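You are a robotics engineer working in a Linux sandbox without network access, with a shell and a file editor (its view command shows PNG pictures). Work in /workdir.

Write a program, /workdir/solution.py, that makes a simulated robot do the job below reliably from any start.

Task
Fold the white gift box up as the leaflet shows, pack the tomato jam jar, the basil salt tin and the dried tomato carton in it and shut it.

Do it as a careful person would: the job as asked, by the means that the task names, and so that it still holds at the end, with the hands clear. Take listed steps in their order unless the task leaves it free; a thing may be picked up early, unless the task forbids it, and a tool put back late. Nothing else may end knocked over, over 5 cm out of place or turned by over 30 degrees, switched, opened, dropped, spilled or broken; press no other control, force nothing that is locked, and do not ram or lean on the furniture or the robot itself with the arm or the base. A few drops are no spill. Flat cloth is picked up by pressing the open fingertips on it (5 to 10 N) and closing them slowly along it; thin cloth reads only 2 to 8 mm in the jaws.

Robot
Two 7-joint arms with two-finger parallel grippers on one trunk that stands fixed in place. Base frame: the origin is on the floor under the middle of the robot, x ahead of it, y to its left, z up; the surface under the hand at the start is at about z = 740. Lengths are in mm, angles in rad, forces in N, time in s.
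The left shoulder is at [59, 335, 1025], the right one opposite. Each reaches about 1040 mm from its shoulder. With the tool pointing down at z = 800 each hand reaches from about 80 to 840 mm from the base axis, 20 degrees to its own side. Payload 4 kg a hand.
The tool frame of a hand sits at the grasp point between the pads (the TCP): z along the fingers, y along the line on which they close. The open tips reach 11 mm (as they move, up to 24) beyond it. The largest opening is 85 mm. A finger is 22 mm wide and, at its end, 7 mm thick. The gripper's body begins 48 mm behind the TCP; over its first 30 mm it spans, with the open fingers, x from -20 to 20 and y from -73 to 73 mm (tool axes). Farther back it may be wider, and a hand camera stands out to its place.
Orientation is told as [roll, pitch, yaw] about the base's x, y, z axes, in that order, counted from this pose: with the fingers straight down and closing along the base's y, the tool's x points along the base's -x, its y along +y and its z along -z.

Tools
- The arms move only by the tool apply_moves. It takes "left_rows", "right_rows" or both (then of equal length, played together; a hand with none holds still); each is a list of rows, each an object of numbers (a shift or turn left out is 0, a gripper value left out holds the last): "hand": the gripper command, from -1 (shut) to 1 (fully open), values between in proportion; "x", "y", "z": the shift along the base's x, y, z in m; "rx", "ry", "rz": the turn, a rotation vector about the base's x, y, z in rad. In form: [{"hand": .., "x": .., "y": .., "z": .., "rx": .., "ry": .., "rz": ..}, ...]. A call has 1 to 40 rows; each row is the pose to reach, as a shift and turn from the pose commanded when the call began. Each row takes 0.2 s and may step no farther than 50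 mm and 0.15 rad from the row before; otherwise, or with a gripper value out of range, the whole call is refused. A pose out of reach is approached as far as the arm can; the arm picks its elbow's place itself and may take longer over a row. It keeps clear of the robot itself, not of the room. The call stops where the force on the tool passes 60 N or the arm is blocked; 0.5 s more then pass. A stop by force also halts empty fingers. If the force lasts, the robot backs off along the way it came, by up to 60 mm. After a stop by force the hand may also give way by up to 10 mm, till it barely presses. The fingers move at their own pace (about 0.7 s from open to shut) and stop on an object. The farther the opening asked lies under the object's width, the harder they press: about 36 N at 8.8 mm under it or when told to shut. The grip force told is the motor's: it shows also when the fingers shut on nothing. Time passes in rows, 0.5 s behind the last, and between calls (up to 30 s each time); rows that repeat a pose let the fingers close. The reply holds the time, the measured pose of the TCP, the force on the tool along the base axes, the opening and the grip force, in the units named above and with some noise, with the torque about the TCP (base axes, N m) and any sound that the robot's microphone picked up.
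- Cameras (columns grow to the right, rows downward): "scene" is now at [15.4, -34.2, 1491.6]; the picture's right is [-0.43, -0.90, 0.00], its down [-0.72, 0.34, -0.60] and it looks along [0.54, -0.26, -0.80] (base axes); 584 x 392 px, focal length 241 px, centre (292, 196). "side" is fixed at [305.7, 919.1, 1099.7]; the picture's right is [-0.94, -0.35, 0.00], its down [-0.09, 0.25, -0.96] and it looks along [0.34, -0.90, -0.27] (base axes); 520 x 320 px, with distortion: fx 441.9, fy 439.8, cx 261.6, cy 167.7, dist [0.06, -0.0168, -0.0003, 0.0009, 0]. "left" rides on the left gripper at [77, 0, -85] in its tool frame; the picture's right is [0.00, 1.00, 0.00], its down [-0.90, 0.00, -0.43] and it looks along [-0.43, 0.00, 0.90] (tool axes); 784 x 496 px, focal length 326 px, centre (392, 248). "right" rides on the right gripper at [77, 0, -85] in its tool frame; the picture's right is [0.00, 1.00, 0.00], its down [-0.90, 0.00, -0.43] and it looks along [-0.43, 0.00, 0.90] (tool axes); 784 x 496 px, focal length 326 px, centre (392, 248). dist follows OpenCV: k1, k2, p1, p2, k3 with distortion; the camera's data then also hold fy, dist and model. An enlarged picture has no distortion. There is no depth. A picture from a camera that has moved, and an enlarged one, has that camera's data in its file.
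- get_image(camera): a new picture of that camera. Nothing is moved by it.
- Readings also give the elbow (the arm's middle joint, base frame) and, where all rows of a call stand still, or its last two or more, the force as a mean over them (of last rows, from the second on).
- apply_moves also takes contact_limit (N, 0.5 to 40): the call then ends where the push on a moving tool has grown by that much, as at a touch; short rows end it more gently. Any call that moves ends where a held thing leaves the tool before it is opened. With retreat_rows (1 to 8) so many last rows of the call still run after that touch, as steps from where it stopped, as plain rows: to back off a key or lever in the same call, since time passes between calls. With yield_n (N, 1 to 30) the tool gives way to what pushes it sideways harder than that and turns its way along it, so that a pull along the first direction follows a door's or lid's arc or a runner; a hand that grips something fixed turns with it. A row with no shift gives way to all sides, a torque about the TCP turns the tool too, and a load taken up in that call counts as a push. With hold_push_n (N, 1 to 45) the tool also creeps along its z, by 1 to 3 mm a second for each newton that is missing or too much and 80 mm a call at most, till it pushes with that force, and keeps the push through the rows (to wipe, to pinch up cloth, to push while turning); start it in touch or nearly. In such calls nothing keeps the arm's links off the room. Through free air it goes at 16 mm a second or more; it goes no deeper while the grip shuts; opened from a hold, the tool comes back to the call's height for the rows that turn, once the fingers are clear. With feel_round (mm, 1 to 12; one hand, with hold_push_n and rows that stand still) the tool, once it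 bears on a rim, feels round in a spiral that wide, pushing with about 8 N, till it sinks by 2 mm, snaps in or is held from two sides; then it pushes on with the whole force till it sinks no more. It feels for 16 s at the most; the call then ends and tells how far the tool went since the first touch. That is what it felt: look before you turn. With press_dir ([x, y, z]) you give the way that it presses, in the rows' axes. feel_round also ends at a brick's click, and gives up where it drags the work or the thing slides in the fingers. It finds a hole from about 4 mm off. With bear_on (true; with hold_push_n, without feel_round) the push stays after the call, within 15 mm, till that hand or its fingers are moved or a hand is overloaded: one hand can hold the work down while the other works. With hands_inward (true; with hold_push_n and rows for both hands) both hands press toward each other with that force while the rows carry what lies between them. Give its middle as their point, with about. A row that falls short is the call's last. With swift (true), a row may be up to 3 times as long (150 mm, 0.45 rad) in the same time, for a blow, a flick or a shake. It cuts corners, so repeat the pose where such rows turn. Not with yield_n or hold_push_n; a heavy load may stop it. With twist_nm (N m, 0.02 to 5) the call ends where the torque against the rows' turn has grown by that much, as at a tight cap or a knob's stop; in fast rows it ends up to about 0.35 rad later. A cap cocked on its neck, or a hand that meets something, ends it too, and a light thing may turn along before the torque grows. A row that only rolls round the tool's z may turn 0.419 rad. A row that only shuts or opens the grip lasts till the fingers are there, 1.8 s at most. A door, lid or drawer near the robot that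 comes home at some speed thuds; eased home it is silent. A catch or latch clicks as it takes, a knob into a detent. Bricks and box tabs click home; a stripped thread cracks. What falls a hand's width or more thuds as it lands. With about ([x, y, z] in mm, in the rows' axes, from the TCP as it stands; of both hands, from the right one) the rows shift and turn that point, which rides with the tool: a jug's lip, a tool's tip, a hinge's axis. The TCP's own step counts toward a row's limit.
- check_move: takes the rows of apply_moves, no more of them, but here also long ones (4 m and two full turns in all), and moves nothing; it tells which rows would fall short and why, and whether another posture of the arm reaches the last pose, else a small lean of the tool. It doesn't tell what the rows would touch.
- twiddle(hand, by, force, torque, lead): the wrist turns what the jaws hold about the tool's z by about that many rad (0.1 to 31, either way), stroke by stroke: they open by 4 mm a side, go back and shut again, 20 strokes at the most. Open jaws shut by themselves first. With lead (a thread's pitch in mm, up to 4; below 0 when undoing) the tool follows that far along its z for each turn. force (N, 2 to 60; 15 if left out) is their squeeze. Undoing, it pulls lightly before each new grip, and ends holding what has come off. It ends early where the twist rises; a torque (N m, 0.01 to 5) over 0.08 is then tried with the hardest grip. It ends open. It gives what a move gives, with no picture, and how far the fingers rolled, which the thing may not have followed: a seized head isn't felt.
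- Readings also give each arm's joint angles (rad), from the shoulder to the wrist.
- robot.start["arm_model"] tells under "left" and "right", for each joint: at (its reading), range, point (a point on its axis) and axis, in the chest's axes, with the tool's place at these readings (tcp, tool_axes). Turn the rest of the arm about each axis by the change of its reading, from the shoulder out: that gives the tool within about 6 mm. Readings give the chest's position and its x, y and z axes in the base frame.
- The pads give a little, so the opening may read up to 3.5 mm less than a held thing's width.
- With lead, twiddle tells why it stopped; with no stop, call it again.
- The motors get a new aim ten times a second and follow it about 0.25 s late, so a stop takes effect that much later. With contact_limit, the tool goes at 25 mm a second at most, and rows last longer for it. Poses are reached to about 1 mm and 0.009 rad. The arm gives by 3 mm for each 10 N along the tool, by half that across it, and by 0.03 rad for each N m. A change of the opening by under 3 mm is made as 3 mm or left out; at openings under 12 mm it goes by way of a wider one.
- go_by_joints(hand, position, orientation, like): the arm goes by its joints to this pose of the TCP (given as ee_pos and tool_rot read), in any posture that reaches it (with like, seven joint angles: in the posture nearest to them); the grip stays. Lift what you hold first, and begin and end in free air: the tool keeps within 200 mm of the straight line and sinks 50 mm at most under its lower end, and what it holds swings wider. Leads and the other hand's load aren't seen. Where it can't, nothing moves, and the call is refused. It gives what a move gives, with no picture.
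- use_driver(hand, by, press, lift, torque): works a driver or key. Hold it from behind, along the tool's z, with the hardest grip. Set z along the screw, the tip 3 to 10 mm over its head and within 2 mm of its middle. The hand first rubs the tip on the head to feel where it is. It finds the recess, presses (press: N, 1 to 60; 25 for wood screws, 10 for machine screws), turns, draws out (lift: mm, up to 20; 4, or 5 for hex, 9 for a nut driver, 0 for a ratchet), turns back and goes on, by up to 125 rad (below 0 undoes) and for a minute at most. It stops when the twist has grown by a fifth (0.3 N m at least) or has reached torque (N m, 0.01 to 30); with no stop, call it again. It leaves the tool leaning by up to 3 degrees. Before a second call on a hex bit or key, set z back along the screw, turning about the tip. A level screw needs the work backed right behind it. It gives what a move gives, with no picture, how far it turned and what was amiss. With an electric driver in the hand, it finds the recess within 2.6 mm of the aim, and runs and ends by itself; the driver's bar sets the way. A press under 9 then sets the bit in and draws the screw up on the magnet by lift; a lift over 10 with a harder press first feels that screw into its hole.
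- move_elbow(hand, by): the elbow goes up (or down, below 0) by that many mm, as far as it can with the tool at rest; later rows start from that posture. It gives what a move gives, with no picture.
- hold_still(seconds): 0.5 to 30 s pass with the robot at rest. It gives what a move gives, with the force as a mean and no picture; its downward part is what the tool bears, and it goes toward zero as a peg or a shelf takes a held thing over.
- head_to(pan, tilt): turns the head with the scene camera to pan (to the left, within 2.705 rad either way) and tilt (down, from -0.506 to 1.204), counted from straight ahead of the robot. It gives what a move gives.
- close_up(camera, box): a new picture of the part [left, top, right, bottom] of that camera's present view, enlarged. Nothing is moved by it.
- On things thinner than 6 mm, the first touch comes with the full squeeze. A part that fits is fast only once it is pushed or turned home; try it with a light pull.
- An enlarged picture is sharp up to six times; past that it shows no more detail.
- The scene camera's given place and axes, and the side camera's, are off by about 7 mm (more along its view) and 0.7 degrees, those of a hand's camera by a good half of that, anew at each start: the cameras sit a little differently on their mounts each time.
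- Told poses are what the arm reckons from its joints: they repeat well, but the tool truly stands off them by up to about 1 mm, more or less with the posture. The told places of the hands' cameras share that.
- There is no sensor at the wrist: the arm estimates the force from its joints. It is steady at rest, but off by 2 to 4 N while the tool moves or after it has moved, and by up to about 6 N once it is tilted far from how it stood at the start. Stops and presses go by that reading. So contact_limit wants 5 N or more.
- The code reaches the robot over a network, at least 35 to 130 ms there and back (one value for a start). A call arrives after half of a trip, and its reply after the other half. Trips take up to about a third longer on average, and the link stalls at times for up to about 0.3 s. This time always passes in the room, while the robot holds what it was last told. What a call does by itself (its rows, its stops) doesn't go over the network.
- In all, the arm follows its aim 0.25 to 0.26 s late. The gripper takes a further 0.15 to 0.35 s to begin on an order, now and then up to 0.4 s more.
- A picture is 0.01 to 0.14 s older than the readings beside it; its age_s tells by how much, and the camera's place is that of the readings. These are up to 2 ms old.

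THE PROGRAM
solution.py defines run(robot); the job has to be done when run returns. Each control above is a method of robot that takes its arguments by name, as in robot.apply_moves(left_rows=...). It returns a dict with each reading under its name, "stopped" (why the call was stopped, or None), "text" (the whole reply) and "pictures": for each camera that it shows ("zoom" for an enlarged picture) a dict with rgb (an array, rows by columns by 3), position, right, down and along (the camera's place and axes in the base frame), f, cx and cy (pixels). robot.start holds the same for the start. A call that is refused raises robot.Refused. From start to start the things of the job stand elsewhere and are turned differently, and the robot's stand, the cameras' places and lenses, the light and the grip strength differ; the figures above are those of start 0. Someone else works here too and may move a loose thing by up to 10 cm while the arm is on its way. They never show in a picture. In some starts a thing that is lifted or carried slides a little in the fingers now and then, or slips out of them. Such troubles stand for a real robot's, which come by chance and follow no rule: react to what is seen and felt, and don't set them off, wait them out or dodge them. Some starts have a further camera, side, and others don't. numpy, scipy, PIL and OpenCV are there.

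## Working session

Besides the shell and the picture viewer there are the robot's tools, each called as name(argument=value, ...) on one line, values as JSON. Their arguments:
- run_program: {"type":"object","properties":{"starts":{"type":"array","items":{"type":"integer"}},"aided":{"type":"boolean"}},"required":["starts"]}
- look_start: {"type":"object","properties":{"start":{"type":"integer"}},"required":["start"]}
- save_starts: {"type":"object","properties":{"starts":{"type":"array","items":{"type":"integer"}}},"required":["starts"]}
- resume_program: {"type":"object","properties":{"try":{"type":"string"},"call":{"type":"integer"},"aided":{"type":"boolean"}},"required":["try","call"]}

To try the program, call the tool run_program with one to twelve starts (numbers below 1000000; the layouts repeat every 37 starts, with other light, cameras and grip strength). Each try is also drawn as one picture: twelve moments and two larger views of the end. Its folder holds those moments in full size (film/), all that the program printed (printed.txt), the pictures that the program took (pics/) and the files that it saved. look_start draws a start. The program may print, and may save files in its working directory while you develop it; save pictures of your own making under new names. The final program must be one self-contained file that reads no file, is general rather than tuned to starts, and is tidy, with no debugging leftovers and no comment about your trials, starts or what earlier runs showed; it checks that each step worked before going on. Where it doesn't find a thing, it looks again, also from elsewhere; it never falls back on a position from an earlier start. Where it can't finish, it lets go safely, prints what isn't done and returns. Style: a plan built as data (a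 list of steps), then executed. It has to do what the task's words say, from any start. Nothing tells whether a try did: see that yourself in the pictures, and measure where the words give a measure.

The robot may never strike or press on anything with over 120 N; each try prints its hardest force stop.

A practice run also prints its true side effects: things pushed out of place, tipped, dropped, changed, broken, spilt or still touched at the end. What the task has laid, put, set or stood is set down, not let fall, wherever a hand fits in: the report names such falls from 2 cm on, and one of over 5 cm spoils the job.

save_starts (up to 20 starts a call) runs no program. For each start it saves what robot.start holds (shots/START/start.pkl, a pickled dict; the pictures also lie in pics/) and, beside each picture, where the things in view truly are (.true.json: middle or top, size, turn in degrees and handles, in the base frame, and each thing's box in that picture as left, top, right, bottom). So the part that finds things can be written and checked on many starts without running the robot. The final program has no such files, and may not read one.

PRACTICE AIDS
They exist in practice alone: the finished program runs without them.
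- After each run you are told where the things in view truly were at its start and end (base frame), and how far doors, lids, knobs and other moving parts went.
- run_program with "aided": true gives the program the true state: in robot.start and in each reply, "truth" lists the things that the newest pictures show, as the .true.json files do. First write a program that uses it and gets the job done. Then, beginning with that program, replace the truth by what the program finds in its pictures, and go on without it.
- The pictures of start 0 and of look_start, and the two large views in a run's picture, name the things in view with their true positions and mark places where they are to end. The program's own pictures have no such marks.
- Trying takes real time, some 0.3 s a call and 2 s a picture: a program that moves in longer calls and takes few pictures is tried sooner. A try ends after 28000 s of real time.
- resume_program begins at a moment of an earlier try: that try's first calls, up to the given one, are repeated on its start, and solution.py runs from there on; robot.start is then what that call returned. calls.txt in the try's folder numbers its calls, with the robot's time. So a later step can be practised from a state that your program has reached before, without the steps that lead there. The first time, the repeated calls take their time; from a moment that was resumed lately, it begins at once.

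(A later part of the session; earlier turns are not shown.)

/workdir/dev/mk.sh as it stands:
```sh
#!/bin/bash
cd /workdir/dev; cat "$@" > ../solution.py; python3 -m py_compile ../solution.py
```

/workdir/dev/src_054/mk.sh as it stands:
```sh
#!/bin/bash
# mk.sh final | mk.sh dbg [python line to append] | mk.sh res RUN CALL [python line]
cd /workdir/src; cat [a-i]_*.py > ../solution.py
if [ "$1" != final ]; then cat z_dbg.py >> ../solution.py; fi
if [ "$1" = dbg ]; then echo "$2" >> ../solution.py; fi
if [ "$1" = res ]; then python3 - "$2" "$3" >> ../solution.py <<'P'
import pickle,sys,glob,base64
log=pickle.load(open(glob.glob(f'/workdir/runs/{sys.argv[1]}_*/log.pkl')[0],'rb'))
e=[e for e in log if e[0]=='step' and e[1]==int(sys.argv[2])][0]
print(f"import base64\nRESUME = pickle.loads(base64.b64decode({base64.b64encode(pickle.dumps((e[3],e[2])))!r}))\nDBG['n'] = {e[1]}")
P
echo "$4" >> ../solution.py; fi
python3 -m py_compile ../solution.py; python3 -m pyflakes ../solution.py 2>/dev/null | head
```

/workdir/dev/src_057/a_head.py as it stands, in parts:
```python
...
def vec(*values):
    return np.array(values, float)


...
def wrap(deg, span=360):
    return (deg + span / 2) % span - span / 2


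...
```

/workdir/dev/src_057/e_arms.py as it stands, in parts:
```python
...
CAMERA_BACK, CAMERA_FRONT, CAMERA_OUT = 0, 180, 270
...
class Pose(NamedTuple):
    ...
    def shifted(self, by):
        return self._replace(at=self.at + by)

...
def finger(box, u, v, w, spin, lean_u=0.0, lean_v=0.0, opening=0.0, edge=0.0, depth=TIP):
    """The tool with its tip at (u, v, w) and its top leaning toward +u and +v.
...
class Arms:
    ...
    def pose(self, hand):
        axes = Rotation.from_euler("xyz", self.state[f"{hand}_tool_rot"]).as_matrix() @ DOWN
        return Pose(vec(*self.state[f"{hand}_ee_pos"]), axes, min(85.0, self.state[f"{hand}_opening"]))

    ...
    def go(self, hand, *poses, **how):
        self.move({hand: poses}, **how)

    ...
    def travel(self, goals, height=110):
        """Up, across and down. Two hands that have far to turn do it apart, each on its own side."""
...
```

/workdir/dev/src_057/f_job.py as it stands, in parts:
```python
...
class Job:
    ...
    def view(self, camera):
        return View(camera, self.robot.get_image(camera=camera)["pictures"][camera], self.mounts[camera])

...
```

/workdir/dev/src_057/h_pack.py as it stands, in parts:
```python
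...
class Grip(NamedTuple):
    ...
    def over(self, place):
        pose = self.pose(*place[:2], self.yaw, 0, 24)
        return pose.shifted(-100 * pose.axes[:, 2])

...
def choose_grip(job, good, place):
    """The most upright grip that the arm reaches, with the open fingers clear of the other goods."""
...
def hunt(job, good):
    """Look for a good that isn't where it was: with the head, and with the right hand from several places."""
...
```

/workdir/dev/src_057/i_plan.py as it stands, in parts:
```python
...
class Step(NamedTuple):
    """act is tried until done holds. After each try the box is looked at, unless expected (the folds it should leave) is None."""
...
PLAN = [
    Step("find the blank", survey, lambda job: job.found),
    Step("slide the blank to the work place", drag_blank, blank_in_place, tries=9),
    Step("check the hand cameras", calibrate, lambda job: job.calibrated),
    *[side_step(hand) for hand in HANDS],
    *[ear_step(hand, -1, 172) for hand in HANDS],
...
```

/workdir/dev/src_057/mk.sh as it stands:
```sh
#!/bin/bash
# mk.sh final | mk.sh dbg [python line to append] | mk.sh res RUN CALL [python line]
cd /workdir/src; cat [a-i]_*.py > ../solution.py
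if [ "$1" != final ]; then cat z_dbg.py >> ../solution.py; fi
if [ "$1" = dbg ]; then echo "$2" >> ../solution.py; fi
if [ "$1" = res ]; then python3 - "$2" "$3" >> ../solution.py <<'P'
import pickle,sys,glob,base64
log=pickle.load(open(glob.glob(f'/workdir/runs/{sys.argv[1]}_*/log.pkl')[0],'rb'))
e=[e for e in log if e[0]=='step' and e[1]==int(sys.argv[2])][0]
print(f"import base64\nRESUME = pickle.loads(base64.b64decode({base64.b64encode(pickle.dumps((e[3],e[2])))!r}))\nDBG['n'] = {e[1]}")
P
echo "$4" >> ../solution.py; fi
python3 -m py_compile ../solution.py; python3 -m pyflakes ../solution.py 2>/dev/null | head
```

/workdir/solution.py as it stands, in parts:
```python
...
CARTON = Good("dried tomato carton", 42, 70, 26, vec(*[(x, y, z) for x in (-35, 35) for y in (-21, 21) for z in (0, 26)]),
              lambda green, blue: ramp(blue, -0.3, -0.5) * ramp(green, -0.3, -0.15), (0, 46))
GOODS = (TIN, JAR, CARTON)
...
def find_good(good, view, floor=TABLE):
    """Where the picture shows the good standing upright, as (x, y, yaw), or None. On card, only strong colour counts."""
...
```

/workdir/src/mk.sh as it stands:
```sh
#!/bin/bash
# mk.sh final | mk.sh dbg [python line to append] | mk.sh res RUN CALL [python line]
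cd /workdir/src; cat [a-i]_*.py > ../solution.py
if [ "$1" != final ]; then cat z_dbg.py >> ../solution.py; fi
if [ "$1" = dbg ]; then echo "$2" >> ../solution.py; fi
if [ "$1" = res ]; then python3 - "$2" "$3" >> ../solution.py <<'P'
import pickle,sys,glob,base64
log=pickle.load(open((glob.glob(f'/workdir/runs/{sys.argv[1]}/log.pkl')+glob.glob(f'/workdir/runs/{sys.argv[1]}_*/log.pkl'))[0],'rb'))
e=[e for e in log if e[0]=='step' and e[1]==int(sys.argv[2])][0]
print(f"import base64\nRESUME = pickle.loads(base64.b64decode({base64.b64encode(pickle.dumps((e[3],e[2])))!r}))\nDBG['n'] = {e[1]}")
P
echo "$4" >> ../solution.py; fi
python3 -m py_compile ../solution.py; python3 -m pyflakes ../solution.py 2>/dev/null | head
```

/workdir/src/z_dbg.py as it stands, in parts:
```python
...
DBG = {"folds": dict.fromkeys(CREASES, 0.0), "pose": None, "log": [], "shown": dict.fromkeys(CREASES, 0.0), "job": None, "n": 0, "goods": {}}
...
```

resume_program(try="runs/057_start13", call=266, aided=true)

```text
start 13: the program ran to its end; ended at 687 s after 55 calls; force stops 0; side effects: gift dried broken; picture: runs/058_start13/film.png
truly, at the start (base frame, mm): white gift box middle [600.0, 50.0, 741.0], turned 31.0 degrees; tomato jam jar middle [572.0, -159.0, 759.0], turned 79.0 degrees; white gift box inside top [599.0, 51.0, 743.0], turned 31.0 degrees; basil salt tin middle [730.0, -282.0, 753.0], turned 122.0 degrees; dried tomato carton middle [782.0, -169.0, 753.0], turned 60.0 degrees; white gift box left lid wing middle [406.0, 178.0, 741.0], turned to 0.0 degrees (shut 90.0, open 0.0); white gift box left back ear middle [451.0, 83.0, 741.0], turned to 0.0 degrees (shut 90.0, open 0.0); white gift box lid middle [494.0, 227.0, 741.0], turned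 to 0.0 degrees (shut 90.0, open 0.0); white gift box back wall middle [546.0, 140.0, 741.0], turned to -0.0 degrees (shut 90.0, open 0.0); white gift box lid flap middle [445.0, 309.0, 741.0], turned to 0.0 degrees (shut 90.0, open 0.0); white gift box left side middle [505.0, -7.0, 741.0], turned to 0.0 degrees (shut 90.0, open 0.0); white gift box right lid wing middle [579.0, 281.0, 741.0], turned to 0.0 degrees (shut 90.0, open 0.0); white gift box right back ear middle [641.0, 197.0, 741.0], turned to 0.0 degrees (shut 90.0, open 0.0); white gift box right side middle [695.0, 107.0, 741.0], turned to 0.0 degrees (shut 90.0, open 0.0); white gift box left front ear middle [560.0, -99.0, 741.0], turned to -0.0 degrees (shut 90.0, open 0.0); white gift box front wall middle [654.0, -41.0, 741.0], turned to -0.0 degrees (shut 90.0, open 0.0)
truly, at the end (base frame, mm): white gift box middle [548.0, 169.0, 741.0], turned 90.0 degrees; tomato jam jar middle [563.0, 206.0, 762.0], turned 130.0 degrees; white gift box inside top [546.0, 169.0, 743.0], turned 90.0 degrees; basil salt tin middle [564.0, 134.0, 756.0], turned -172.0 degrees; dried tomato carton middle [784.0, -170.0, 753.0], turned 60.0 degrees; white gift box right side middle [548.0, 256.0, 766.0], turned to 89.2 degrees (shut 90.0, open 0.0); white gift box right lid wing middle [371.0, 250.0, 829.0], turned to 93.2 degrees (shut 90.0, open 0.0); white gift box right back ear middle [470.0, 229.0, 766.0], turned to 90.0 degrees (shut 90.0, open 0.0); white gift box right front ear middle [626.0, 226.0, 766.0], turned to 89.6 degrees (shut 90.0, open 0.0); washer middle [615.0, 644.0, 772.0], turned -90.0 degrees; white gift box wall top middle [626.0, 169.0, 790.0], turned to 85.4 degrees (shut 90.0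, open 0.0); thrust pad middle [682.0, 645.0, 764.0], turned -90.0 degrees; white gift box inner wall middle [623.0, 169.0, 766.0], turned to 93.8 degrees (shut 90.0, open 0.0); white gift box back wall middle [446.0, 169.0, 755.0], turned to 34.2 degrees (shut 90.0, open 0.0); white gift box front wall middle [630.0, 169.0, 766.0], turned to 89.4 degrees (shut 90.0, open 0.0); white gift box lid middle [363.0, 169.0, 812.0], turned to 0.0 degrees (shut 90.0, open 0.0)
truly, parts that move: white gift box left lid wing turns from 90 (shut) to 0 (open) degrees: 0 at the start, 0 to 172 on the way, 92.4 at the end; white gift box left back ear turns from 90 (shut) to 0 (open) degrees: 0 at the start, -67.1 to 172 on the way, 90.6 at the end; white gift box lid turns from 90 (shut) to 0 (open) degrees: 0 at the start, -1.4 to 10 on the way, 0 at the end; white gift box back wall turns from 90 (shut) to 0 (open) degrees: -0 at the start, -2.6 to 90.5 on the way, 34.2 at the end; white gift box lid flap turns from 90 (shut) to 0 (open) degrees: 0 at the start, 0 to 105.2 on the way, 53.9 at the end; white gift box left side turns from 90 (shut) to 0 (open) degrees: 0 at the start, 0 to 158.7 on the way, 89.1 at the end; white gift box right lid wing turns from 90 (shut) to 0 (open) degrees: 0 at the start, 0 to 172 on the way, 93.2 at the end; white gift box right back ear turns from 90 (shut) to 0 (open) degrees: 0 at the start, -76.5 to 172 on the way, 90 at the end
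42 15 [ 783.16068902 -172.3483848    60.        ] (782.0, -169.0, 753.0, 60.0, 0)
-1 43.2 0.1 | 43.2 0.1 (753.0, 60.0, 0)
0 42.4 0.1 | 42.4 0.1 (753.0, 60.0, 0)
0.5 41.6 0.8 | 41.6 0.9 (778.0, 60.0, 0)
1 41.2 1.1 | 41.2 0.9 (778.0, 60.0, 0)
1.5 40.0 4.2 | 40.0 4.0 (778.0, 60.0, 0)
2 40.8 2.4 | 40.8 2.5 (778.0, 60.0, 0)
2.5 40.4 2.6 | 40.4 3.1 (778.0, 60.0, 0)
  ! 310 exp:1338 stopped in row 5 (right hand): the held thing left the tool; the commanded pose is now the measured one
stopped in row 5 (right hand): the held thing left the tool; the commanded pose is now the measured one
3 39.6 0.1 | 39.6 0.1 (753.0, 60.0, 0)
3.5 38.4 0.1 | 38.4 0.0 (753.0, 60.0, 0)
4 38.4 0.0 | 38.4 0.1 (753.0, 60.0, 0)
The box is folded, packed and shut.
```

```bash
cd /workdir/src
cat > x_exp.py <<'E'
def exp(job):
    arms = job.arms
    job.travel(left=finger(job.box, 0, 0, 170, CAMERA_OUT, 15)._replace(at=vec(450, 350, 1000)))
    for good in GOODS:
        place = job.places.get(good)
        if place is None: place = hunt(job, good)
        for _ in range(2):
            grip = choose_grip(job, good, place)
            arms.travel({"right": grip.over(place)}, 90)
            place = find_good(good, job.view("right"))
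        grip = grip._replace(yaw=grip.yaw + (wrap(place[2] - grip.yaw, 90) if good is CARTON else 0))
        down = grip.pose(*place[:2], grip.yaw, 0, 24)
        arms.go("right", down.shifted(-48 * down.axes[:, 2]), step=25, wait=0)
        arms.go("right", down, step=5, contact_limit=10)
        T = lambda: np.round(vec(*DBG["goods"][good.name][:3]) - arms.pose("right").at).astype(int).tolist()
        of = lambda: f'{arms.state["right_opening"]}/{arms.state["right_gripper_force"]}'
        print("\n" + good.name[-6:], grip.width, grip.lean, np.round(place - vec(*DBG["goods"][good.name][:2], DBG["goods"][good.name][3])).tolist(), end=" ")
        under = 1 if good is CARTON else 3
        try:
            arms.go("right", grip.pose(*place[:2], grip.yaw, 0, -under), wait=4); print(of(), T(), end=" ")
            for d in ((0, 0), (-100, 60), (0, 0), (-100, 60), (0, 0)):
                arms.go("right", grip.pose(*(place[:2] + d), grip.yaw, 55, -under), step=20)
            print(of(), T(), end=" ")
            arms.go("right", grip.pose(*place[:2], grip.yaw, 0, -under), step=8)
        except Stuck as e: print(e, of(), T(), DBG["goods"][good.name], end=" ")
        arms.go("right", grip.pose(*place[:2], grip.yaw, 0, 10), wait=3)
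        if good is CARTON:
            for under in (0, 0.5, 1, 1.5, 2, 2.5, 3, 3.5, 4, 5, 6, 8):
                try: arms.go("right", grip.pose(*place[:2], grip.yaw, 0, -under), wait=4)
                except Stuck as e: print("BROKE", under, of()); break
                print(f"{under}:{of()}", end=" ")
                arms.go("right", grip.pose(*place[:2], grip.yaw, 0, 7), wait=2)
        else:
            arms.go("right", grip.pose(*place[:2], grip.yaw, 70, 10))
    job.done_exp = True
PLAN[1:] = [Step("exp", exp, lambda job: hasattr(job, "done_exp"), None, 1)]
E
./mk.sh dbg "$(cat x_exp.py)"
```

```text
(no output)
```

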